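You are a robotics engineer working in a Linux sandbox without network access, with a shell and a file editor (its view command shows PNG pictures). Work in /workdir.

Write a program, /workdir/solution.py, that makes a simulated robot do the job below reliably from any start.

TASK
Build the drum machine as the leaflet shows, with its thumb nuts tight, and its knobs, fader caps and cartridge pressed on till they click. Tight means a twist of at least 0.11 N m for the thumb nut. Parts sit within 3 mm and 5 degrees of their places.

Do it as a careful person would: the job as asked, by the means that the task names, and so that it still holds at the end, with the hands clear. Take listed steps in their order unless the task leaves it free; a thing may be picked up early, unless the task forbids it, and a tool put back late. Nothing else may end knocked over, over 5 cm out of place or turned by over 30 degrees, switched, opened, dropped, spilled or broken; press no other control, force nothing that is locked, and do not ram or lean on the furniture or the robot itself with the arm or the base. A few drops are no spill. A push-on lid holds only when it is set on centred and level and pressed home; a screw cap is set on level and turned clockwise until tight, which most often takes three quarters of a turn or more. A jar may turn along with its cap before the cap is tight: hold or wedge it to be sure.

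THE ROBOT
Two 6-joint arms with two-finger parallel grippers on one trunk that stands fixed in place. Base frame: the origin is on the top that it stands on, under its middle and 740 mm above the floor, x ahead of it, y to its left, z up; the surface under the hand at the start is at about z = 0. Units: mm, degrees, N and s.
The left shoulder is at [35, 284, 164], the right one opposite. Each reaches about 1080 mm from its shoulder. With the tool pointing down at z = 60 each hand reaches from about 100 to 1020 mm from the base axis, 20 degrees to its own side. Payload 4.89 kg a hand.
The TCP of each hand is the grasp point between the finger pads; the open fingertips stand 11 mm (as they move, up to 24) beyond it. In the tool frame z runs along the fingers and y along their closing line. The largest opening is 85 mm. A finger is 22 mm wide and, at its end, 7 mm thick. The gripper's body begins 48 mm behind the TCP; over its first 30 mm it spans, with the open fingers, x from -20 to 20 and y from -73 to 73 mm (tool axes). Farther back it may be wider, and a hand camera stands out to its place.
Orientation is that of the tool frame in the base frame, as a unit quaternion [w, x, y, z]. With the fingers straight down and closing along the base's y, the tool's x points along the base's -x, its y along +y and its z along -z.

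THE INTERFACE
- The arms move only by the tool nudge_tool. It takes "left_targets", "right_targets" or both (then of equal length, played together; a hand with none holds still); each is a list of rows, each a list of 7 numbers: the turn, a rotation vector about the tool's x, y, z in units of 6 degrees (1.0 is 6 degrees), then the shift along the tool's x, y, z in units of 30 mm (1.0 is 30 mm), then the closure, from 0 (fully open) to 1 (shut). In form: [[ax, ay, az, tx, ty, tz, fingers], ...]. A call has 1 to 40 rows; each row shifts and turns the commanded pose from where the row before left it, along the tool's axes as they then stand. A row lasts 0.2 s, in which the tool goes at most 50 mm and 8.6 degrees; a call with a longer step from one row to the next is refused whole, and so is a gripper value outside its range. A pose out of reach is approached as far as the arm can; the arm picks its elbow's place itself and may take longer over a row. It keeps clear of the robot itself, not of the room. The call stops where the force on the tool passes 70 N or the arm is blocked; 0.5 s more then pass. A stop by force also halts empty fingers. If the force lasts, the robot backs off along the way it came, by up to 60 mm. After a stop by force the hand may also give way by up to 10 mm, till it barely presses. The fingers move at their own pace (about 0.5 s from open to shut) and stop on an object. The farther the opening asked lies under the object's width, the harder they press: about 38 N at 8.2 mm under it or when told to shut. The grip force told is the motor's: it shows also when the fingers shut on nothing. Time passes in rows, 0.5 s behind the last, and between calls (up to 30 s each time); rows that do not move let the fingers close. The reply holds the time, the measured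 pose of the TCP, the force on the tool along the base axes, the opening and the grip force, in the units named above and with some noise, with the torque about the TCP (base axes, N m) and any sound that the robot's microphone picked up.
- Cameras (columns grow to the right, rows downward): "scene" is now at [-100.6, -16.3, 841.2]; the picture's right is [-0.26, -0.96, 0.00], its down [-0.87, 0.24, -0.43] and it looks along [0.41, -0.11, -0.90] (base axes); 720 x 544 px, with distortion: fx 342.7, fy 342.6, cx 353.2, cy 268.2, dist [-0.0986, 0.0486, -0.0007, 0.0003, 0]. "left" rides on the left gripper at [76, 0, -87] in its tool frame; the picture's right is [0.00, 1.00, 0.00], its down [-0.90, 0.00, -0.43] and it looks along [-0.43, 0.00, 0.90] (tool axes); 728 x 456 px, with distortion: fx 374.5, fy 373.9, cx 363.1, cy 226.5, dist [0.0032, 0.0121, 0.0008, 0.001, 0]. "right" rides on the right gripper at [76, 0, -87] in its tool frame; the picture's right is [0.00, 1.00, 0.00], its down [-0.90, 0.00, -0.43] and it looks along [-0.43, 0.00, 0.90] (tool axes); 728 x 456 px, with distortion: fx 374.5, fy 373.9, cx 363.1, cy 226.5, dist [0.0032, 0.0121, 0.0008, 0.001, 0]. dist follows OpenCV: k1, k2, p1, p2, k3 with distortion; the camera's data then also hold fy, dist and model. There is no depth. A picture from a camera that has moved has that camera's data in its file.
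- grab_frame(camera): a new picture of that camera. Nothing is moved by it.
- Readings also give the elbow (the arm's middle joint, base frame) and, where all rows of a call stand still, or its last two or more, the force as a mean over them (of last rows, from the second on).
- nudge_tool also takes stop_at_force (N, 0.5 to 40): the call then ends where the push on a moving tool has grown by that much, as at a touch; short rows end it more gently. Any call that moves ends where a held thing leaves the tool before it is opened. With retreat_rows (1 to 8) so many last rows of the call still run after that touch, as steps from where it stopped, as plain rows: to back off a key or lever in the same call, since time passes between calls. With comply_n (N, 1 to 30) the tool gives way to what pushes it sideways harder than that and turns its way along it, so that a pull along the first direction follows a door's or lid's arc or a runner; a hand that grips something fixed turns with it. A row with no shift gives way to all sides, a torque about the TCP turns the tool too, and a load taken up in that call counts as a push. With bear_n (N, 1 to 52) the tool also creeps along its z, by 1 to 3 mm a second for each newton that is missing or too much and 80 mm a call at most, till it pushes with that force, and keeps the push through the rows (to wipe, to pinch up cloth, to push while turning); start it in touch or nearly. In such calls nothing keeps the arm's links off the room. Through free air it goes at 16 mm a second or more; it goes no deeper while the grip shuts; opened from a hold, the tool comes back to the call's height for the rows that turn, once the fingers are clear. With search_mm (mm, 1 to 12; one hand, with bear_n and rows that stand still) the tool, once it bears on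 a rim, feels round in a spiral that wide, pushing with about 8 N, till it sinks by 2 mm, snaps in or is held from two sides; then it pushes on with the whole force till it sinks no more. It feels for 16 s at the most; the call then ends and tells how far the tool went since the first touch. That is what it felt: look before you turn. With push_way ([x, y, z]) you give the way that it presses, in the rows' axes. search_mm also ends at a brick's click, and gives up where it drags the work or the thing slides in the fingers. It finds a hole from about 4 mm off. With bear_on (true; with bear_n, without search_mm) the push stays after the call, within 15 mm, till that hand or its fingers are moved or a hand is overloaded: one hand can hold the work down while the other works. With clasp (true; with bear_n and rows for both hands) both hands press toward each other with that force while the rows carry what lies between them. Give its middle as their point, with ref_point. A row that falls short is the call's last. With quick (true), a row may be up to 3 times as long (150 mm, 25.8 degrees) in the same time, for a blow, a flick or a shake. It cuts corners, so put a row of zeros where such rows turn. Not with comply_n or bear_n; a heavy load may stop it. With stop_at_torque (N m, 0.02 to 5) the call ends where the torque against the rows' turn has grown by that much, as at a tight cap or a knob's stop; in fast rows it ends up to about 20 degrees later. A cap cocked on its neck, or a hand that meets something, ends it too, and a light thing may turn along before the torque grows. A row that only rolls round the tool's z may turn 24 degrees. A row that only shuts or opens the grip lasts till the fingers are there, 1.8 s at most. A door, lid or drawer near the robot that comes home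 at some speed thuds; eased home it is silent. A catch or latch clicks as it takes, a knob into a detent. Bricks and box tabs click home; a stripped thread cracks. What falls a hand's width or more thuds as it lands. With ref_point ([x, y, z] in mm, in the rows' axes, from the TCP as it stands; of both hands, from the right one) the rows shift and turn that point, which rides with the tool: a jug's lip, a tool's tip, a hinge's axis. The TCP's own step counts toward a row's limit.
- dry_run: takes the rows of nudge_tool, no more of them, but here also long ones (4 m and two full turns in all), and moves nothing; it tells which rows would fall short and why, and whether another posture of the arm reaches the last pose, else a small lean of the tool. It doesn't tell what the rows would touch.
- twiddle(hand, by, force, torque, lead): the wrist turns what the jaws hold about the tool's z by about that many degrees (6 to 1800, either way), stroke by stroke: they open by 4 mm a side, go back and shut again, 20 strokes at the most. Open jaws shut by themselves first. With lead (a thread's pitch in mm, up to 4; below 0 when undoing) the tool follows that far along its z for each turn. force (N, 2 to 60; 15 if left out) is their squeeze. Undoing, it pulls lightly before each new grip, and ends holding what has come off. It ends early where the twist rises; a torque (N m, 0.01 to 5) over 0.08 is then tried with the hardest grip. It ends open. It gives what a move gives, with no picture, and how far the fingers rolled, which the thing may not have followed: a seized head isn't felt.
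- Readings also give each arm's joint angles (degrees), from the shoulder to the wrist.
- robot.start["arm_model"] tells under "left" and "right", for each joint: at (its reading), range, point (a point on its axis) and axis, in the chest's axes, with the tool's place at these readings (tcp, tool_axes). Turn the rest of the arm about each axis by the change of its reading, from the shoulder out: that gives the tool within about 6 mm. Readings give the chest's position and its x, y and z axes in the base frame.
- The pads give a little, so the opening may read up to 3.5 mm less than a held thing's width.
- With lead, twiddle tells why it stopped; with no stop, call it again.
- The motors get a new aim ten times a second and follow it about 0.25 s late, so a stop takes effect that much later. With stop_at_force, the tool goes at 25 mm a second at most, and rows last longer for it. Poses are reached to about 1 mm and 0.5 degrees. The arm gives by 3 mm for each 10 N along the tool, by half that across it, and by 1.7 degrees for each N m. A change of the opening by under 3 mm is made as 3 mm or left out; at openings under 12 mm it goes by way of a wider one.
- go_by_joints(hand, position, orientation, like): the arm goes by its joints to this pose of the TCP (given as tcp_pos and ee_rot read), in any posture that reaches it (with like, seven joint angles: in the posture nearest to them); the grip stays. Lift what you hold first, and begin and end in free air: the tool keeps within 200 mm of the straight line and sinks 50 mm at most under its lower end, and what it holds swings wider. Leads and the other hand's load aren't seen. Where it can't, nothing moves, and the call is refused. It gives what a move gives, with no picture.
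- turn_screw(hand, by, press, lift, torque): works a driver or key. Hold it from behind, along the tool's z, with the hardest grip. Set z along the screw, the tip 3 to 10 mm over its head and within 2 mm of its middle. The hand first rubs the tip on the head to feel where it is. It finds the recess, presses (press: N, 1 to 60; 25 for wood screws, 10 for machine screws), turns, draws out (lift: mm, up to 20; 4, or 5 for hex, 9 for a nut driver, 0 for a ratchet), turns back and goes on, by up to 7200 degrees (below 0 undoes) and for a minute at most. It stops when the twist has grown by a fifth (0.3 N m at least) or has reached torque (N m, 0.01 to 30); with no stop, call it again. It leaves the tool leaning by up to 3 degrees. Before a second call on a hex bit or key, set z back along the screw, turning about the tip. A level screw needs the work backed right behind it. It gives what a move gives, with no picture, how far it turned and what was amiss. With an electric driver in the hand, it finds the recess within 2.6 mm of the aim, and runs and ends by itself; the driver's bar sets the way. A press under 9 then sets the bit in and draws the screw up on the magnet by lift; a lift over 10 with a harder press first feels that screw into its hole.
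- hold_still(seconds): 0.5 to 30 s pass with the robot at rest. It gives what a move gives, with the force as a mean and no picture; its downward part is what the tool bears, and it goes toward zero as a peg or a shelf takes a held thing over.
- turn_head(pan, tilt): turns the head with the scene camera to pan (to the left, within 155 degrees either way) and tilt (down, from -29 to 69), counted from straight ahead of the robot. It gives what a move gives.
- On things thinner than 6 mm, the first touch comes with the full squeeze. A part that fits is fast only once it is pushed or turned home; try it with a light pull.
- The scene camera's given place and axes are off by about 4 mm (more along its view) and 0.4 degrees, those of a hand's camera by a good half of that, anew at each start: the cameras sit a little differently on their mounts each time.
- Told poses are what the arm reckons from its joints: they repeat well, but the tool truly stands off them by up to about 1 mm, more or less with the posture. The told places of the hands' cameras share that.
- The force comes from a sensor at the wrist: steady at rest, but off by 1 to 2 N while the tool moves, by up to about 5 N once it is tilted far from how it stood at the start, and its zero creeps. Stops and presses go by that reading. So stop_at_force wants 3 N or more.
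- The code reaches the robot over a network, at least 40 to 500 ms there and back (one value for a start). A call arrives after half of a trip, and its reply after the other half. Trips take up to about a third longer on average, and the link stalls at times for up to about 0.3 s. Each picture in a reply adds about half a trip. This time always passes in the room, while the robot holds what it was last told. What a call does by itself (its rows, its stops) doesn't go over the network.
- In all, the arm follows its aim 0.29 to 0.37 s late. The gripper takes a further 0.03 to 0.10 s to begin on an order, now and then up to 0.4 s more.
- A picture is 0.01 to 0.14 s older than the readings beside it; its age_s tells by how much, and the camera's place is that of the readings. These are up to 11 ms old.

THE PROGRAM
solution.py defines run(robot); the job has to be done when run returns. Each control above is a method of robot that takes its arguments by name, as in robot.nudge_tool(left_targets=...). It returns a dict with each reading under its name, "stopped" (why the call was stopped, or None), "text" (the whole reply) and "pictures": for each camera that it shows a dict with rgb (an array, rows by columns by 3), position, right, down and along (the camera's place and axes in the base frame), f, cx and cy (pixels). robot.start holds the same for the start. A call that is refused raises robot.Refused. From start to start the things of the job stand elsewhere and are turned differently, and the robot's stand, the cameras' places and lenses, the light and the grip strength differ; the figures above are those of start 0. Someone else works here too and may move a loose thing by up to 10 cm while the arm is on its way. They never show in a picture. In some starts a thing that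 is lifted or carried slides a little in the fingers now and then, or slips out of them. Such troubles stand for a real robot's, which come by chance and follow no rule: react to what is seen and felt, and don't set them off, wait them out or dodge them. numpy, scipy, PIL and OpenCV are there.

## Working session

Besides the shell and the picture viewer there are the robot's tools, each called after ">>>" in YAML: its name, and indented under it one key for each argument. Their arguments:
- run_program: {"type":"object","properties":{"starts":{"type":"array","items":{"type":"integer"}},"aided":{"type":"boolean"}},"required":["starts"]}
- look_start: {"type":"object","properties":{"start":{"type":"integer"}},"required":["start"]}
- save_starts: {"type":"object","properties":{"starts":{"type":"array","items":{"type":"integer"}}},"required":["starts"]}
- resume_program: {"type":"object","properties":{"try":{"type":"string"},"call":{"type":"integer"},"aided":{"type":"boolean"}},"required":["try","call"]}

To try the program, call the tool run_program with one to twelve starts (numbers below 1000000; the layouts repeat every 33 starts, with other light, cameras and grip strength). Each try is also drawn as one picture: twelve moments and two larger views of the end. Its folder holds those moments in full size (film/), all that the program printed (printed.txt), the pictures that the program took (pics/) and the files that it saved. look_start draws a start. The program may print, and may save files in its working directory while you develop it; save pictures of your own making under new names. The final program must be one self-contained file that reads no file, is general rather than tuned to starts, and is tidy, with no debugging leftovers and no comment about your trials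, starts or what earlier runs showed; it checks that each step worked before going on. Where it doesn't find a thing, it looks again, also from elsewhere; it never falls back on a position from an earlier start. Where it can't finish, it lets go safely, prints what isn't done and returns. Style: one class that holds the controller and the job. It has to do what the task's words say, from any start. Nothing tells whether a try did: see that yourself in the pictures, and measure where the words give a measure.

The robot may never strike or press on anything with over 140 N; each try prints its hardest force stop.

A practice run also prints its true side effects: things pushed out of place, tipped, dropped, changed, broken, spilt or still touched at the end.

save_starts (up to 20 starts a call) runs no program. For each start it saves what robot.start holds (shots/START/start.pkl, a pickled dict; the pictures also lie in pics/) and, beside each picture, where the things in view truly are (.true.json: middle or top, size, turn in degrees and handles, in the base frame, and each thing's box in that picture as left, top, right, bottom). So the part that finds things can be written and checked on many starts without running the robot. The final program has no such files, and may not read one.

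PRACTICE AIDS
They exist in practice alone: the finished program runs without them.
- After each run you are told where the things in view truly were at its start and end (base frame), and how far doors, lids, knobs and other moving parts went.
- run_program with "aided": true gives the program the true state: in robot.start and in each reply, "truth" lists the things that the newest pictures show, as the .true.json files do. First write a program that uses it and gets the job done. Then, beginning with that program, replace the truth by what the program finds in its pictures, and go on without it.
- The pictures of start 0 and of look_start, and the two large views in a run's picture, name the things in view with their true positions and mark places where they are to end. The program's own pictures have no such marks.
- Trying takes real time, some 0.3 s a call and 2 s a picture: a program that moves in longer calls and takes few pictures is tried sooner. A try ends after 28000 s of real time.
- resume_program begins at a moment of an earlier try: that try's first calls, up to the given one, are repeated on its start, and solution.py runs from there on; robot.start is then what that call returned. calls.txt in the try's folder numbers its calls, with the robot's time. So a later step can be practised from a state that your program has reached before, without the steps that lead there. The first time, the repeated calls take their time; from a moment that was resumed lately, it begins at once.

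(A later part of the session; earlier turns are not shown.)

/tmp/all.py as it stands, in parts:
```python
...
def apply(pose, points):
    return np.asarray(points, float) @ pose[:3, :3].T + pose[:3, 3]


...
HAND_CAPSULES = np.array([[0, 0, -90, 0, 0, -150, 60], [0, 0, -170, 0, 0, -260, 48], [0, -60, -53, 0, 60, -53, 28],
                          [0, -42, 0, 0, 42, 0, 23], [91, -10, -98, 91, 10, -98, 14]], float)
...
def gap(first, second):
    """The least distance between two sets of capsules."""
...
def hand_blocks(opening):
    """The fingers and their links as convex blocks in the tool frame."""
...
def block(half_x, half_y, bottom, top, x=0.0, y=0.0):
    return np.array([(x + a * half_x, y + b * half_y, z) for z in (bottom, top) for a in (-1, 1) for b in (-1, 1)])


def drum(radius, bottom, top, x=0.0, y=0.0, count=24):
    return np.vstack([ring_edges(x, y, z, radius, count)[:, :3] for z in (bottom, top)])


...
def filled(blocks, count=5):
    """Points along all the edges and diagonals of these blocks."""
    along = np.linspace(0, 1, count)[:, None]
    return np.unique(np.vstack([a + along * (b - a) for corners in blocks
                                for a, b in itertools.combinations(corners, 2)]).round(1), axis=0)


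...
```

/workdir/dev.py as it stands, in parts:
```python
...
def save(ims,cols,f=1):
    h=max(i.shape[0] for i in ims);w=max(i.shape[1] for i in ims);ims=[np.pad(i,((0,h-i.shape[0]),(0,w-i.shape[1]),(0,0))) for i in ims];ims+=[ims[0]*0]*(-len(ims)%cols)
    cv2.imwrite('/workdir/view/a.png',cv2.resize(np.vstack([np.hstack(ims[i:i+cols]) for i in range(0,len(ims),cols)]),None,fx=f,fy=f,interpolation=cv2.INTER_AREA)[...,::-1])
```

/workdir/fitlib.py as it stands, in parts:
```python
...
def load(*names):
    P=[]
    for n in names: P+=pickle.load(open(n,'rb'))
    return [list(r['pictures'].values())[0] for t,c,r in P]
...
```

```bash
cd /workdir && cat src/x_debug.py dev.py sub.py t12.py e5.py
```

```text
import pickle, zlib, base64, time, traceback, sys
np.set_printoptions(suppress=True, precision=1, linewidth=200)
LOG=open('log.txt','w')
def log(*a): print(*[round(float(x),1) if isinstance(x,float) else x for x in a],file=LOG,flush=True)
def six(T): return np.r_[T[:3,3],rotvec(turn(z=-heading(T))@T)[:2],heading(T)]
def tsix(T): return six(T@DOWN)
class Spy:
    def __init__(s,r,n): s.r=r; s.n=n; s.start=r.start; s.Refused=r.Refused; s.last={}
    def __getattr__(s,k):
        f=getattr(s.r,k)
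        def g(**a):
            s.n+=1; r=f(**a); s.last=r
            o={k:(round(float(v),2) if isinstance(v,float) else v) for k,v in a.items() if not k.endswith('targets')}
            h='left' if 'left_targets' in a or a.get('hand')=='left' else 'right'
            o.pop('push_way',0);o.pop('hand',0)
            if k!='grab_frame':
                st=r.get('stopped') or ''
                odd=(st and 'changed by as much' not in st and 'two sides' not in st and 'torque asked' not in st) or r.get('heard','snap')!='snap'
                known=[a+b for a in HANDS for b in ('_tcp_pos','_ee_rot','_wrist_force','_moment','_width','_gripper_force','_joint angles','_elbow',"_mean force"," joints allow a turn about the tool's z of")]+['stopped','text','clock','chest position','chest axes','head pan, tilt','truth','pictures']
                log('  !#%d'%s.n if odd else '   .%d'%s.n,k[:5],h[0],o or '',r[h+'_tcp_pos'],'F',r[h+'_wrist_force'],'w',r[h+'_width'],st[:130] if odd else st[-0:60].replace('the force on the tool','')[:45],{k[-40:]:str(v)[:120] for k,v in r.items() if k not in known and not k.startswith(('stopped in','stops so','hardest'))} or '')
            return r
        return g
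class Debug(DrumMachineBuilder):
    def __init__(s,robot):
        st=pickle.loads(zlib.decompress(base64.b64decode(STATE))) if STATE else None
        super().__init__(Spy(robot,st['n'] if st else 0))
        s.step=0
        if st: vars(s).update(st['vars']); s.sounds=''
    def checkpoint(s,name):
        v={k:x for k,x in vars(s).items() if k!='robot'};v['reading']={k:x for k,x in v['reading'].items() if k!='pictures'}
        open('state_%s.b64'%name,'wb').write(base64.b64encode(zlib.compress(pickle.dumps(dict(n=s.robot.n,vars=v)))))
    def look(s,hand):
        v=super().look(hand);s.view=None
        d={k:x for k,x in vars(v).items() if k in('pose','lens','dist','tool')}
        d.update(rgb=v.rgb.astype(np.uint8),hand=hand,width=s.width(hand),wood=s.wood[hand],case=s.case,panel=s.panel,fitted=s.fitted,truth=s.robot.last.get('truth'),plan=getattr(s,'plan',None),held=s.held is not None,loose=s.loose)
        pickle.dump(d,open('v%04d.pkl'%s.robot.n,'wb'));log('   .%d look'%s.robot.n,hand[0])
        p=s.held
        if p is not None and hasattr(p,'part'):
            f=fit_edges(v,placed(inverse(p.grip),SHAPES[p.part.kind]),v.tool,[1.5,0.3,3.0,0.2,1.5,0.2],(14,8,5,3,2,2),paint=paint_of(v,p.part.colour));d=inverse(v.tool)@f.pose
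            log('  held #%d'%s.robot.n,p.part.kind,d[:3,3],rotvec(d),'%.2f %d'%(f.share,f.count),[(np.round(apply(inverse(v.tool@inverse(p.grip)),t['centre'])-[0,0,t['size'][2]/2*(t['tilt']<30)],1),t['tilt']) for t in s.robot.last.get('truth',[]) if p.part.kind in t['name'] and t['centre'][2]>75])
        return v
    def take(s,plan):
        s.plan=plan
        log(' take #%d'%s.robot.n,plan.part.colour,plan.part.kind,plan.hand,six(plan.part.pose),'cost %.0f'%plan.cost,'' if plan.seat is not None else 'RELAY %s'%tsix(plan.goal@plan.grip),'tool',tsix(plan.part.pose@plan.grip)[3:])
        r=super().take(plan)
        if not r: log('  !take FAILED #%d'%s.robot.n,s.width(plan.hand),'seen',plan.part.seen,six(plan.part.pose))
        return r
    def holds(s,plan):
        was=s.held;r=super().holds(plan)
        if was is not None and not r: log('  !LOST #%d'%s.robot.n,s.width(plan.hand),tsix(s.tool(plan.hand)))
        return r
    def insert(s,plan):
        n=s.robot.n;r=super().insert(plan);d=s.tool(plan.hand)-s.case@plan.seat@plan.grip
        log('  %sinsert #%d'%('' if r else '!',s.robot.n),plan.part.kind,r,d[:3,3],s.sounds,'case',six(s.case)[[0,1,2,5]]);return r
    def make_fast(s,plan):
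        r=super().make_fast(plan);log('  %sfast #%d'%('' if r[0] else '!',s.robot.n),plan.part.kind,r[0],r[1],s.sounds);return r
    def scout(s,*a):
        super().scout(*a)
        if s.step: log('  !scout #%d'%s.robot.n,a[0],np.array(a[1:]))
    def find_case(s,*a):
        b=s.case;r=super().find_case(*a)
        if s.step and (not r or max(apart(b,s.case))>4): log('  !case #%d'%s.robot.n,r,six(b),six(s.case))
        return r
    def take_panel(s,plan):
        s.plan=None;log(' panel #%d'%s.robot.n,plan.hand,six(s.panel),'cost %.0f'%plan.cost,tsix(plan.grip));r=super().take_panel(plan)
        if not r: log('  !take_panel FAILED #%d'%s.robot.n)
        return r
    def lay_panel(s,plan):
        r=super().lay_panel(plan);log('  %slay_panel #%d'%('' if r else '!',s.robot.n),r,s.panel is not None and six(inverse(s.case)@s.panel));return r
    def panel_in_hand(s,plan):
        g=super().panel_in_hand(plan)
        log('  panel in hand #%d'%s.robot.n,None if g is None else (tsix(plan.grip),six(inverse(s.case)@g)),[(t['centre'],t['yaw'],t['tilt']) for t in s.robot.last.get('truth',[]) if 'panel' in t['name']])
        return g
    def calibrate(s,hand):
        super().calibrate(hand);d=inverse(MOUNT)@s.mount[hand];log(' mount',hand,d[:3,3],rotvec(d)*10)
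    def fly(s,hand,goal,*k):
        r=super().fly(hand,goal,*k)
        if not r: log('  !fly FAILED #%d'%s.robot.n,hand,tsix(goal),tsix(s.tool(hand)))
        return r
    def survey(s):
        super().survey();log(' survey',six(s.case),s.panel is not None and six(s.panel),{k:sum(p.kind==k for p in s.loose) for k in KINDS})
    def steps(s):
        def wrap(i,name,f):
            def g():
                s.step=i;s.checkpoint('%02d'%i)
                log('== %d %s #%d t=%.0f cpu=%.0f'%(i,name,s.robot.n,s.reading['clock'],time.process_time()));f()
            return g
        return [(name,wrap(i,name,f)) for i,(name,f) in enumerate(super().steps()) if s.step<=i<UNTIL]
def run(robot):
    s=Debug(robot)
    try: script(s)
    except Exception: log('  !CRASH',traceback.format_exc());print('CRASH')
    s.step+=1;s.checkpoint('last');log('END #%d t=%.0f'%(s.robot.n,s.reading['clock']))
def script(s): s.build()
import glob,pickle,sys,time
open('/tmp/all.py','w').write(''.join(open(f).read() for f in sorted(glob.glob('/workdir/src/[a-g]_*.py'))));exec(compile(open('/tmp/all.py').read(),'/tmp/all.py','exec'))
from geo import tile
np.set_printoptions(suppress=True,precision=2,linewidth=150)
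def hview(e,fix=np.zeros(6)):
    (tag,rd),c,r=e;p=r['pictures'][c];tool=told_pose(p)@inverse(MOUNT);tool[:3,3]=rd[c+'_tcp_pos']
    v=make_view(p,nudged(tool@MOUNT,fix));v.tool=tool;v.hidden=covered(v,[apply(tool,b) for b in hand_blocks(rd[c+'_width'])]);return v
def draw(v,E=None,pose=None,zoom=1,pts=None,hid=None):
    im=cv2.resize((255*(v.rgb/255)**.75).astype(np.uint8),None,fx=zoom,fy=zoom,interpolation=cv2.INTER_CUBIC)
    if E is not None:
        s,px,n=edges_in_sight(v,moved_edges(pose,E),v.hidden if hid is None else hid);o,f=nearest_contrast(v.rgb,px,n,2)
        for u,g in zip((px+.5)*zoom-.5,f&(abs(o)<.7)): cv2.circle(im,(int(u[0]*16),int(u[1]*16)),16,(0,255,255) if g else (255,0,255),-1,cv2.LINE_AA,4)
    if pts is not None:
        for u in (pts+.5)*zoom-.5: cv2.circle(im,(int(u[0]*16),int(u[1]*16)),10,(255,0,255),-1,cv2.LINE_AA,4)
    return im
def ld(n): return pickle.load(open(glob.glob(f'/workdir/runs/{n}_*/pics.pkl')[0],'rb'))
def six(T): return np.r_[T[:3,3],rotvec(turn(z=-heading(T))@T)[:2],heading(T)]
from scipy.optimize import least_squares
def refine(model,d0,views,poses,spread=[3,3,2,.5,.5,1],reaches=(4,3,2,2),pr=.05):
    keys=list(d0);nk=len(keys);x=np.r_[list(d0.values()),np.zeros(6*len(views))].astype(float);x0=x.copy()
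    for reach in reaches:
        E=model(dict(zip(keys,x)));obs=[]
        for i,v in enumerate(views):
            s,px,n=edges_in_sight(v,moved_edges(nudged(poses[i],x[nk+6*i:nk+6*i+6]),E),v.hidden);o,f=nearest_contrast(v.rgb,px,n,reach);obs.append((np.flatnonzero(s)[f],(px+n*o[:,None])[f],n[f]))
        def g(x):
            E=model(dict(zip(keys,x)))
            return np.concatenate([((project(v,apply(nudged(poses[i],x[nk+6*i:nk+6*i+6]),E[s,:3]))-q)*n).sum(1) for i,(v,(s,q,n)) in enumerate(zip(views,obs))]+[(x-x0)[:nk]*pr,x[nk:]/np.tile(spread,len(views))])
        r=g(x);J=np.stack([(g(x+1e-4*e)-r)/1e-4 for e in np.eye(len(x))],1)
        for k in range(6):
            r=g(x);w=1/(1+(r/(reach*.25))**2);w[-len(x):]=1;x=x-np.linalg.solve(J.T@(J*w[:,None]),J.T@(w*r))
    print({k:round(float(v),2) for k,v in zip(keys,x)},np.median(abs(r)))
    return dict(zip(keys,x)),[nudged(p,x[nk+6*i:nk+6*i+6]) for i,p in enumerate(poses)]
import json
SURVEYS={int(p.split('start')[1].split('/')[0]):p for p in sorted(glob.glob('/workdir/runs/01[12]_*/pics.pkl'))}
def truth(k): return json.load(open(f'/workdir/shots/{k%33}/pics/000_scene.true.json'))['things']
def refine_sil(model,d0,views,pose,colour,spread=[1,1,.4,.01,.01,3],pr=.2,reaches=(6,4,3,2,2),lean_=0.01):
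    keys=list(d0);nk=len(keys);x=np.r_[list(d0.values()),-.6,np.zeros(6),np.zeros(6*len(views))].astype(float);x0=x.copy()
    PO=lambda x,i:nudged(nudged(pose,x[nk+1:nk+7]),x[nk+7+6*i:nk+13+6*i])
    for reach in reaches:
        B=model(dict(zip(keys,x)));obs=[]
        D=[np.vstack(model(dict(zip(keys,x[:nk]+1e-3*e))))-np.vstack(B) for e in np.eye(nk)];A=np.vstack(B)
        for i,v in enumerate(views):
            E=outline(v,B,PO(x,i));s,px,n=edges_in_sight(v,moved_edges(PO(x,i),E),v.hidden);o,f=nearest_contrast(paint_of(v,colour or v.colour),px,n,reach)
            E=E[s][f];rel=A[None]-E[:,None,:3];al=(rel*E[:,None,3:6]).sum(2);on=np.linalg.norm(rel-al[...,None]*E[:,None,3:6],axis=2)<1e-5
            ia=np.where(on&(al<0),al,-1e9).argmax(1);ib=np.where(on&(al>=0),al,1e9).argmin(1);r=np.arange(len(E));t=(-al[r,ia]/(al[r,ib]-al[r,ia]))[:,None]
            obs.append((ia,ib,t,(px+n*o[:,None])[f],n[f]))
        def g(x):
            A=np.vstack(model(dict(zip(keys,x))))
            return np.concatenate([((project(v,apply(PO(x,i),A[ia]*(1-t)+A[ib]*t))-q)*n).sum(1)+x[nk] for i,(v,(ia,ib,t,q,n)) in enumerate(zip(views,obs))]+[(x-x0)[:nk]*(pr if reach<5 else 9),(x-x0)[nk:nk+7]/[.3,9,9,.01,lean_,.01,20],x[nk+7:]/np.tile(spread,len(views))])
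        r=g(x);J=np.stack([(g(x+1e-4*e)-r)/1e-4 for e in np.eye(len(x))],1)
        for k in range(6):
            r=g(x);w=1/(1+(r/(reach*.3))**2);w[-len(x):]=1;x=x-np.linalg.solve(J.T@(J*w[:,None]),J.T@(w*r))
    print({k:round(float(v),2) for k,v in zip(keys,x)},x[nk:nk+7],np.median(abs(r)).round(2),x[nk+7:].reshape(-1,6)[:,2])
    out=[]
    for i,v in enumerate(views):
        B=model(dict(zip(keys,x)));px=project(v,apply(PO(x,i),outline(v,B,PO(x,i))[:,:3]));c=px.mean(0).astype(int);r=int(abs(px-c).max()+6)
        out.append(cv2.resize(draw(v,zoom=3,pts=px)[max(0,c[1]-r)*3:(c[1]+r)*3,max(0,c[0]-r)*3:(c[0]+r)*3],(200,200),interpolation=cv2.INTER_AREA))
    return out

def vload(run,n):
    d=pickle.load(open(rdir(run)+f'/v{n:04d}.pkl','rb'));v=SimpleNamespace(**d);v.rgb=v.rgb.astype(np.float32)
    v.hidden=np.zeros(v.rgb.shape[:2],bool);v.hidden=covered(v,placed(v.tool,hand_blocks(v.width)));weigh_colours(v,v.wood);return v
def vlist(run): return sorted(int(f[-8:-4]) for f in glob.glob(rdir(run)+'/v????.pkl'))
def crop(v,P,r=60,zoom=3,pts=None,E=None,pose=None):
    c=project(v,P).astype(int);im=draw(v,E,pose,zoom=zoom,pts=pts);im=np.pad(im,((r*zoom*2,)*2,(r*zoom*2,)*2,(0,0)));c=np.clip(c,-r,[728+r,456+r])
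    return im[(c[1]+r)*zoom:(c[1]+3*r)*zoom,(c[0]+r)*zoom:(c[0]+3*r)*zoom]
def state(run,name):
    import zlib,base64
    return pickle.loads(zlib.decompress(base64.b64decode(open(rdir(run)+f'/state_{name}.b64').read())))
def rdir(run):
    import os
    return f'/workdir/runs/{run}' if os.path.isdir(f'/workdir/runs/{run}') else glob.glob(f'/workdir/runs/{run}*')[0]
def bot(run,name):
    b=DrumMachineBuilder(SimpleNamespace(start=state(run,name)['vars']['reading']));vars(b).update(state(run,name)['vars']);return b
def save(ims,cols,f=1):
    h=max(i.shape[0] for i in ims);w=max(i.shape[1] for i in ims);ims=[np.pad(i,((0,h-i.shape[0]),(0,w-i.shape[1]),(0,0))) for i in ims];ims+=[ims[0]*0]*(-len(ims)%cols)
    cv2.imwrite('/workdir/view/a.png',cv2.resize(np.vstack([np.hstack(ims[i:i+cols]) for i in range(0,len(ims),cols)]),None,fx=f,fy=f,interpolation=cv2.INTER_AREA)[...,::-1])
def sub(f,a,b):
    f='/workdir/src/'+[x for x in __import__('os').listdir('/workdir/src') if x.startswith(f+'_')][0]
    s=open(f).read();assert s.count(a)==1,(f,s.count(a),a);open(f,'w').write(s.replace(a,b))
def between(f,a,b,new):
    f='/workdir/src/'+[x for x in __import__('os').listdir('/workdir/src') if x.startswith(f+'_')][0]
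    s=open(f).read();assert s.count(a)==1,(f,s.count(a),a);i=s.index(a);j=s.index(b,i+1) if b else len(s);open(f,'w').write(s[:i]+new+s[j:])
from dev import *
from multiprocessing import Pool
def one(k):
    T={t['name']:t for t in truth(k)}
    c,p=T.get('drum machine case'),T.get('top panel')
    if not p: return k,'nopanel'
    case=flat(*c['centre'][:2],c['yaw']);pan=flat(*p['centre'][:2],p['yaw'])
    x,y=MAP_POINTS[...,0],MAP_POINTS[...,1];bare=~((x>530)&(abs(y-c['centre'][1]-30)<230))
    B=placed(case,CASE_BLOCKS);r=map_room(bare,bare&False,B,B)
    t=time.time();pl=plan_panel(pan,raised(case,34),r)
    nuts=[]
    for sx,sy in STUDS:
        part=SimpleNamespace(pose=shift(330,60),blind=[]);goals=[(g,0) for g in alike('nut',case@shift(sx,sy,37))]
        a=plan_carry(part,upright_grips('nut',[0]),goals,r,(),(0,40,80,120,160));b=a or plan_carry(part,upright_grips('nut',[0]),goals,r,(),(0,40))
        nuts.append(b and b.hand[0]+('' if a else '*')+str(round(b.cost)))
    return k,pl and (pl.hand[0],round(pl.cost)),round(time.time()-t),*nuts
print('; '.join(str(r).replace("'",'').replace(',','') for r in Pool(2).map(one,range(33))))

def script(s):
    import re
    rng=np.random.default_rng(1);out=[]
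    for hand in HANDS:
        back=s.aim[hand].copy();back[0,3],back[2,3]=min(back[0,3],420),380;s.move(hand,[back],0)
    s.bare[:]=True
    s.fly('left',PARKS['left'][4]);h='right'
    home=flat(300,100,90,250)@DOWN
    for opening in (32,60):
        s.travel(h,home,opening) if 0 else s.fly(h,home,opening)
        n=0
        while n<(260 if opening==32 else 60):
            az=rng.uniform(-110,-10);u=np.array([np.cos(np.radians(az)),np.sin(np.radians(az)),0])
            tilt=rng.choice([0,12,24,36,48])*rng.choice([1,-1]);yaw=rng.uniform(-60,240);z=rng.choice([28,28,42,70,100,140])
            P=lambda r:flat(60+r*u[0],420+r*u[1],yaw,z)@turn(y=tilt)@DOWN
            if min(own_clearance(h,P(r)) for r in (60,140,260))<20: continue
            if (-P(0)[:3,2]@u)<-.15: continue
            path=[s.aim[h],at_height(P(260),250),P(260),P(40)]
            r=s.robot.r.dry_run(right_targets=[row_between(a,b,opening) for a,b in zip(path,path[1:])])
            out.append((opening,P(40),u,r['text']));n+=1
    pickle.dump(out,open('dry.pkl','wb'))
    for o in out[:3]: print(o[3][:400])
```

```bash
cd /workdir && cat s1.py; grep -E '^ *!' runs/028_start12/log.txt | cut -c1-330 | head; grep -E '^ *!' runs/028_start0/log.txt | cut -c1-330 | head; python3 -c "
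import pickle
d=pickle.load(open('runs/029_start17/dry.pkl','rb'))
print(len(d));print(d[0][3][:700]);print(d[5][3][:700])"
```

```text
from dev import *
import re,collections
D=pickle.load(open('runs/029_start17/dry.pkl','rb'));R=[]
print(collections.Counter(re.sub(r'[\d.]+ (mm|deg)','',d[3])[:110] for d in D).most_common(8))
for op,P,u,t in D:
    m=re.search(r"row 3 \(row 3: the arm would meet the (robot's body|other arm); short by ([\d.]+) mm",t)
    if not m or 'row 2' in t: continue
    T=shift(*u*float(m[2]))@P;B=body_at('right',[T]);O=PARKED_BODIES['left'][4]
    G=np.array([[gap(a[None],b[None]) for b in O] for a in B]);i=G.argmin()
    R.append((op,T,m[1][0],i//12,i%12,G.min(),40+float(m[2])))
pickle.dump(R,open('dry_base.pkl','wb'))
g=collections.defaultdict(list)
for op,T,w,a,b,G,r in R: g[op,w,a,b,int(T[2,3])].append(G)
for k in sorted(g): print(*k,len(g[k]),np.round(np.percentile(g[k],[0,50,100])))
for op,T,w,a,b,G,r in sorted(R,key=lambda r:r[6]):
    if T[2,3]<30 and r<108: print(op,r,six(T@DOWN),round(G))
  !take FAILED #391 32.0 seen True [ 148.  -353.8    0.     0.     0.     0.1]
  !take FAILED #397 32.0 seen True [ 148.  -353.7    0.     0.     0.     0.1]
  !take FAILED #403 32.0 seen True [ 147.9 -353.6    0.     0.     0.     0.1]
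  !take FAILED #439 26.1 seen False [330. -70.   0.   0.   0. -60.]
  !scout #92 right [440 -40   0]
  !fly FAILED #219 left [ 347.8 -253.9  140.    -4.2    0.1 -111.8] [-226.   290.6  663.2   -0.2   -0.    -0.2]
  !take_panel FAILED #219
320
right hand would fall short: row 3 (row 3: the arm would meet the robot's body; short by 113.0 mm and 0.0 degrees; no clear posture reaches the last pose from here)
right hand would fall short: row 3 (row 3: the arm would meet the other arm; short by 66.0 mm and 0.0 degrees; no clear posture reaches the last pose from here)
```

```bash
cd /workdir && cat > s1.py <<'E'
from dev import *
import collections
R=pickle.load(open('dry_base.pkl','rb'))
print(collections.Counter((r[0],r[2],r[3],r[4]) for r in R))
def pts(op):
    return {'fing':filled(hand_blocks(op),9),'cam':filled([block(25,24,-118,-72,80)],9),'body':np.vstack([drum(42,z,z-10,count=24) for z in range(-75,-250,-20)])}
P={op:pts(op) for op in (32,60)}
def cyl(p,r,h):
    a=np.hypot(p[:,0]-60,p[:,1]-420)-r;b=p[:,2]-h
    return np.where((a>0)&(b>0),np.hypot(a,b),np.maximum(a,b)).min()
def cap(p):
    return (np.hypot(np.hypot(p[:,0]-60,p[:,1]-420),p[:,2]-np.clip(p[:,2],63,183))-60).min()
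g=collections.defaultdict(list)
for op,T,w,a,b,G,r in R:
    d={k:(cyl(apply(T,v),76,100) if w=='r' else cap(apply(T,v))) for k,v in P[op].items()}
    k=min(d,key=d.get);g[w,k,op,int(T[2,3]),b].append(d[k])
for k in sorted(g): print(*k,len(g[k]),np.round(np.percentile(g[k],[0,50,100])))
E
python3 s1.py
```

```text
Counter({(32, 'o', np.int64(2), np.int64(11)): 58, (32, 'r', np.int64(2), np.int64(11)): 57, (32, 'r', np.int64(3), np.int64(11)): 46, (32, 'o', np.int64(0), np.int64(11)): 37, (32, 'o', np.int64(4), np.int64(11)): 23, (32, 'o', np.int64(3), np.int64(11)): 19, (60, 'o', np.int64(2), np.int64(11)): 14, (60, 'r', np.int64(3), np.int64(11)): 13, (60, 'r', np.int64(2), np.int64(11)): 11, (32, 'r', np.int64(0), np.int64(11)): 9, (32, 'r', np.int64(4), np.int64(11)): 8, (60, 'o', np.int64(4), np.int64(11)): 8, (60, 'o', np.int64(0), np.int64(11)): 6, (60, 'o', np.int64(3), np.int64(11)): 6, (60, 'r', np.int64(4), np.int64(11)): 2})
o body 32 28 11 11 [24. 32. 34.]
o body 32 42 11 3 [32. 33. 33.]
o body 32 70 11 9 [29. 31. 35.]
o body 32 100 11 6 [23. 25. 25.]
o body 32 140 11 4 [11. 12. 12.]
o body 60 28 11 1 [30. 30. 30.]
o body 60 42 11 1 [32. 32. 32.]
o body 60 140 11 4 [12. 13. 21.]
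o cam 32 28 11 8 [-6.  3.  9.]
o cam 32 42 11 3 [-2.  7. 10.]
o cam 32 70 11 8 [-6.  1.  7.]
o cam 32 100 11 4 [-15. -11.  -4.]
o cam 32 140 11 3 [-17.  -8.  11.]
o cam 60 28 11 3 [3. 7. 8.]
o cam 60 42 11 1 [-2. -2. -2.]
o cam 60 70 11 2 [-11.  -2.   7.]
o cam 60 100 11 2 [-15. -11.  -8.]
o cam 60 140 11 2 [-15. -11.  -7.]
o fing 32 28 11 1 [35. 35. 35.]
o fing 32 42 11 1 [27. 27. 27.]
o fing 32 70 11 16 [ 9. 12. 14.]
o fing 32 100 11 26 [ 6. 11. 14.]
o fing 32 140 11 34 [ 3. 13. 20.]
o fing 60 70 11 2 [ 9.  9. 10.]
o fing 60 100 11 9 [-4. 13. 15.]
o fing 60 140 11 7 [ 9. 13. 16.]
r body 32 28 11 1 [20. 20. 20.]
r cam 32 28 11 2 [17. 18. 18.]
r fing 32 28 11 52 [-0. 14. 27.]
r fing 32 42 11 31 [ 2. 14. 28.]
r fing 32 70 11 17 [10. 23. 29.]
r fing 32 100 11 17 [ 1.  9. 19.]
r fing 60 28 11 10 [ 9. 19. 27.]
r fing 60 42 11 3 [ 9. 18. 22.]
r fing 60 70 11 9 [10. 21. 28.]
r fing 60 100 11 4 [-14. -11.   3.]
```

```bash
cd /workdir && grep -E '^ *[.!]#?3(8[5-9]|9[0-1])|take #38' runs/028_start12/log.txt | cut -c1-260; grep -E '^ *[.!]#?21[6-9]' runs/028_start0/log.txt | cut -c1-260; tail -20 runs/028_start17/log.txt | cut -c1-200
```

```text
 take #384 blue knob left [ 147.1 -353.5    0.     0.     0.     0.1] cost 34  tool [   0.   -24.  -129.9]
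   .385 nudge r  [160.1, -225.6, 607.3] F [0.6, 0.3, -1.7] w 0.0  
   .386 nudge l  [154.2, -347.4, 140.4] F [2.0, 0.0, -0.1] w 32.0  
   .387 look l
   .388 nudge l  [154.7, -346.9, 115.3] F [1.9, -0.3, -0.1] w 32.0  
   .389 nudge l {'stop_at_force': 6.96} [154.8, -346.7, 95.6] F [1.6, 0.0, -0.4] w 32.0  {' reach, approached as far as the arm can': "row 5 (row 5: the arm would meet the robot's body; short by 5.0 mm and 0.0 degrees)"}
   .390 nudge l {'stop_at_force': 6.96} [154.8, -346.7, 95.7] F [2.0, -0.1, -0.3] w 32.0  {' reach, approached as far as the arm can': "row 1 (row 1: the arm would meet the robot's body; short by 5.0 mm and 0.0 degrees)"}
   .391 nudge l  [154.9, -346.6, 140.1] F [2.4, 0.1, -1.2] w 32.0  
   .216 nudge l  [345.3, -256.8, 141.5] F [-0.1, 0.2, 1.2] w 30.0  
   .217 nudge l  [345.4, -256.7, 141.6] F [-0.2, 0.1, 0.9] w 30.0  
   .218 nudge l  [-225.8, 291.0, 663.2] F [-0.5, 0.0, 0.5] w 30.0  
   .219 nudge l  [-226.0, 290.6, 663.2] F [-0.6, -0.3, 0.6] w 30.0  
   .337 look r
  !scout #337 right [ 400. -554.    0.]
   .338 nudge r  [400.5, -269.1, 330.1] F [0.5, -0.4, -0.3] w 0.0  
   .339 look r
  !scout #339 right [ 400 -270    0]
   .340 nudge r  [330.5, -554.2, 329.6] F [0.3, 0.2, 0.4] w 0.0  
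   .341 look r
  !scout #341 right [ 330. -554.  -90.]
   .342 nudge r  [251.3, -199.6, 329.8] F [0.5, -0.2, -0.1] w 0.0  
   .343 nudge r  [249.7, -190.4, 329.9] F [0.1, -0.1, 0.3] w 0.0  
   .344 look r
  !scout #344 right [ 250 -190  180]
   .345 nudge r  [158.2, -226.1, 607.0] F [0.3, -0.1, -0.2] w 0.0  
   .346 nudge l  [399.0, 140.1, 330.7] F [-0.5, 0.5, 0.8] w 0.0  
   .347 look l
  !scout #347 left [400 140   0]
   .348 nudge l  [250.0, 149.4, 331.2] F [0.2, 0.0, 0.5] w 0.0  
   .349 look l
  !scout #349 left [250 150 180]
END #349 t=1108
```

```bash
cd /workdir && cat > s1.py <<'E'
from dev import *
import collections
R=pickle.load(open('dry_base.pkl','rb'))
im=np.full((700,1400,3),255,np.uint8)
for op,T,w,a,b,G,r in R:
    if w!='r': continue
    p=apply(T,filled(hand_blocks(op)+[block(25,24,-118,-72,80)],9));p=p[p[:,2]<105]
    if not len(p): continue
    rr=np.hypot(p[:,0]-60,p[:,1]-420);q=p[rr.argmin()]
    col={28:(255,0,0),42:(0,160,0),70:(0,0,255),100:(255,0,255)}.get(int(round(T[2,3])),(0,0,0))
    cv2.circle(im,(int(250+(q[0]-60)*4),int(100-(q[1]-420)*4)),3,col,-1)
    cv2.circle(im,(int(700+(rr.min()-50)*7),int(650-q[2]*5)),3,col,-1)
for r in (76,90,100): cv2.circle(im,(250,100),r*4,(150,150,150),1); cv2.line(im,(700+(r-50)*7,0),(700+(r-50)*7,700),(150,150,150),1)
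save([im],1,0.8)
E
python3 s1.py
```

```text
(no output)
```

View /workdir/view/a.png

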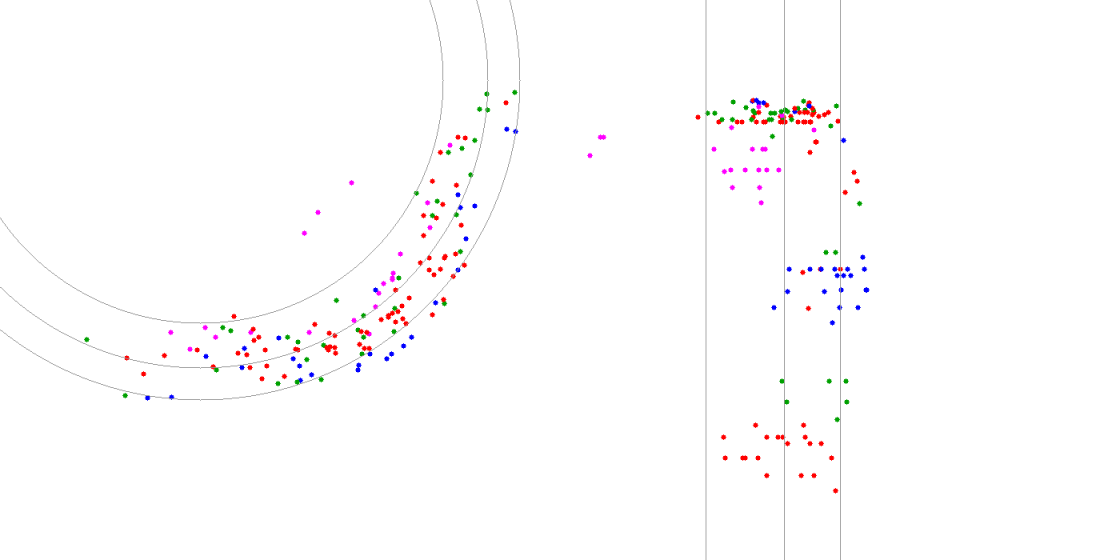

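```bash
cd /workdir && cat > s1.py <<'E'
from dev import *
R=pickle.load(open('dry_base.pkl','rb'))
Ts=np.array([r[1] for r in R]);ops=np.array([r[0] for r in R]);isr=np.array([r[2]=='r' for r in R])
def model(x):
    (z0,z1,r0,z2,z3,r1, by,bz,br, fz0,fz1,fy0,fy1,fr, cx,cz,cy,cr, gz0,gz1,gr, k)=x
    out=[]
    for T,op,w in zip(Ts,ops,isr):
        d=k*(op-32)/2
        H=np.array([[0,0,gz0,0,0,gz1,gr],[0,0,-170,0,0,-260,48],[0,-by-d/2,bz,0,by+d/2,bz,br],[0,fy0+d,fz0,0,fy1+d,fz1,fr],[0,-fy0-d,fz0,0,-fy1-d,fz1,fr],[cx,-cy,cz,cx,cy,cz,cr]])
        H[:,:6]=apply(T,H[:,:6].reshape(-1,3)).reshape(-1,6)
        B=np.array([[60,420,z0,60,420,z1+1e-3,r0],[60,420,z2,60,420,z3,r1]])
        g=[gap(H,b[None]) for b in B];a,b=(g if w else g[::-1])
        out+=[a,min(b,0)]
    return np.array(out)
x0=np.array([50,55,86,63,183,70, 55,-53,22, 10,-35,22,30,14, 91,-98,10,14, -90,-150,60,1.])
sg=np.array([30,30,8,30,30,8]+[10]*15+[.3])
f=least_squares(lambda x:np.r_[model(x),(x-x0)/sg*3],x0,loss='soft_l1',f_scale=2,max_nfev=25)
print(f.x.round(0));r=model(f.x)[::2];print(np.percentile(r,[0,2,10,50,90,98,100]))
for z in (28,42,70,100,140): print(z,[np.percentile(r[(abs(Ts[:,2,3]-z)<1)&(isr==w)],[0,50,100]) for w in (True,False) if ((abs(Ts[:,2,3]-z)<1)&(isr==w)).any()])
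E
time python3 s1.py
```

```text
[  45.   46.   94.   63.  155.   72.   45.  -59.   27.    5.  -35.   23.   32.   19.   88.  -92.    8.   13.  -98. -150.   62.    1.]
[-24.47 -12.19  -5.29   0.22   4.7    8.84  15.03]
28 [array([-12.57,   0.1 ,   7.15]), array([-3.84,  0.22,  5.22])]
42 [array([-6.77,  0.77,  8.12]), array([-4.78,  1.22,  3.5 ])]
70 [array([-7.24,  2.99, 14.02]), array([-8.16,  0.34,  6.01])]
100 [array([-24.47,  -1.94,   5.77]), array([-17.12,  -0.48,   4.66])]
140 [array([-5.74,  0.47, 15.03])]
real	0m14.278s
user	0m15.981s
sys	0m0.070s
```

```bash
cd /workdir && cat > s1.py <<'E'
from dev import *
R=[r for r in pickle.load(open('dry_base.pkl','rb')) if r[0]==32]
Ts=np.array([r[1] for r in R]);isr=np.array([r[2]=='r' for r in R])
def model(x):
    (z0,r0,z2,z3,r1, by,bz,br, fz,fy,fr)=x
    out=[]
    for T,w in zip(Ts,isr):
        H=HAND_CAPSULES.copy();H[2]=[0,-by,bz,0,by,bz,br];H[3]=[0,-fy,fz,0,fy,fz,fr]
        H[:,:6]=apply(T,H[:,:6].reshape(-1,3)).reshape(-1,6)
        B=np.array([[60,420,z0,60,420,z0+1,r0],[60,420,z2,60,420,z3,r1]])
        g=[gap(H,b[None]) for b in B];a,b=(g if w else g[::-1])
        out+=[a,min(b,0)]
    return np.array(out)
x0=np.array([45,94,63,160,72, 45,-59,27, 5,23,19.])
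f=least_squares(lambda x:np.r_[model(x),(x-x0)/4],x0,loss='soft_l1',f_scale=3,max_nfev=25)
print(f.x.round(0));r=model(f.x)[::2];print(np.percentile(r,[0,2,10,50,90,98,100]))
for z in (28,42,70,100,140): print(z,[np.percentile(r[(abs(Ts[:,2,3]-z)<1)&(isr==w)],[0,50,100]) for w in (True,False) if ((abs(Ts[:,2,3]-z)<1)&(isr==w)).any()])
E
time python3 s1.py; grep -n "capsules(\|body\[\|arm\[7" src/*.py
```

```text
[ 45.  93.  63. 150.  73.  39. -59.  33.  10.  18.  20.]
[-12.68  -8.54  -4.76   0.39   4.36   8.67  14.02]
28 [array([-12.68,  -0.09,   6.38]), array([-5.18, -0.05,  6.45])]
42 [array([-6.51,  1.09,  7.88]), array([-3.55, -0.23,  3.16])]
70 [array([-7.19,  4.65, 10.86]), array([-7.13,  0.84,  8.74])]
100 [array([-9.28, -1.22,  4.57]), array([-5.12, -0.39,  4.27])]
140 [array([-4.53,  0.16, 14.02])]
src/b_body.py:10:def capsules(hand, joints):
src/b_body.py:40:    body = capsules("right", joints)
src/b_body.py:41:    return min(gap(body[:7], body[9:]), gap(body[:10], MAST))
src/b_body.py:45:    return np.vstack([capsules(hand, arm_joints(hand, pose)) for pose in poses])
src/e_room.py:88:    links = capsules(hand, joints)[5:8, None, None]
src/e_room.py:320:        arm, plate, roll = capsules(hand, joints), panel_body(pose), joints[5]
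src/e_room.py:321:        gaps.append(min(own, gap(plate, np.vstack([arm[7:], MAST]))) + 10)
real	0m3.015s
user	0m3.107s
sys	0m0.059s
```

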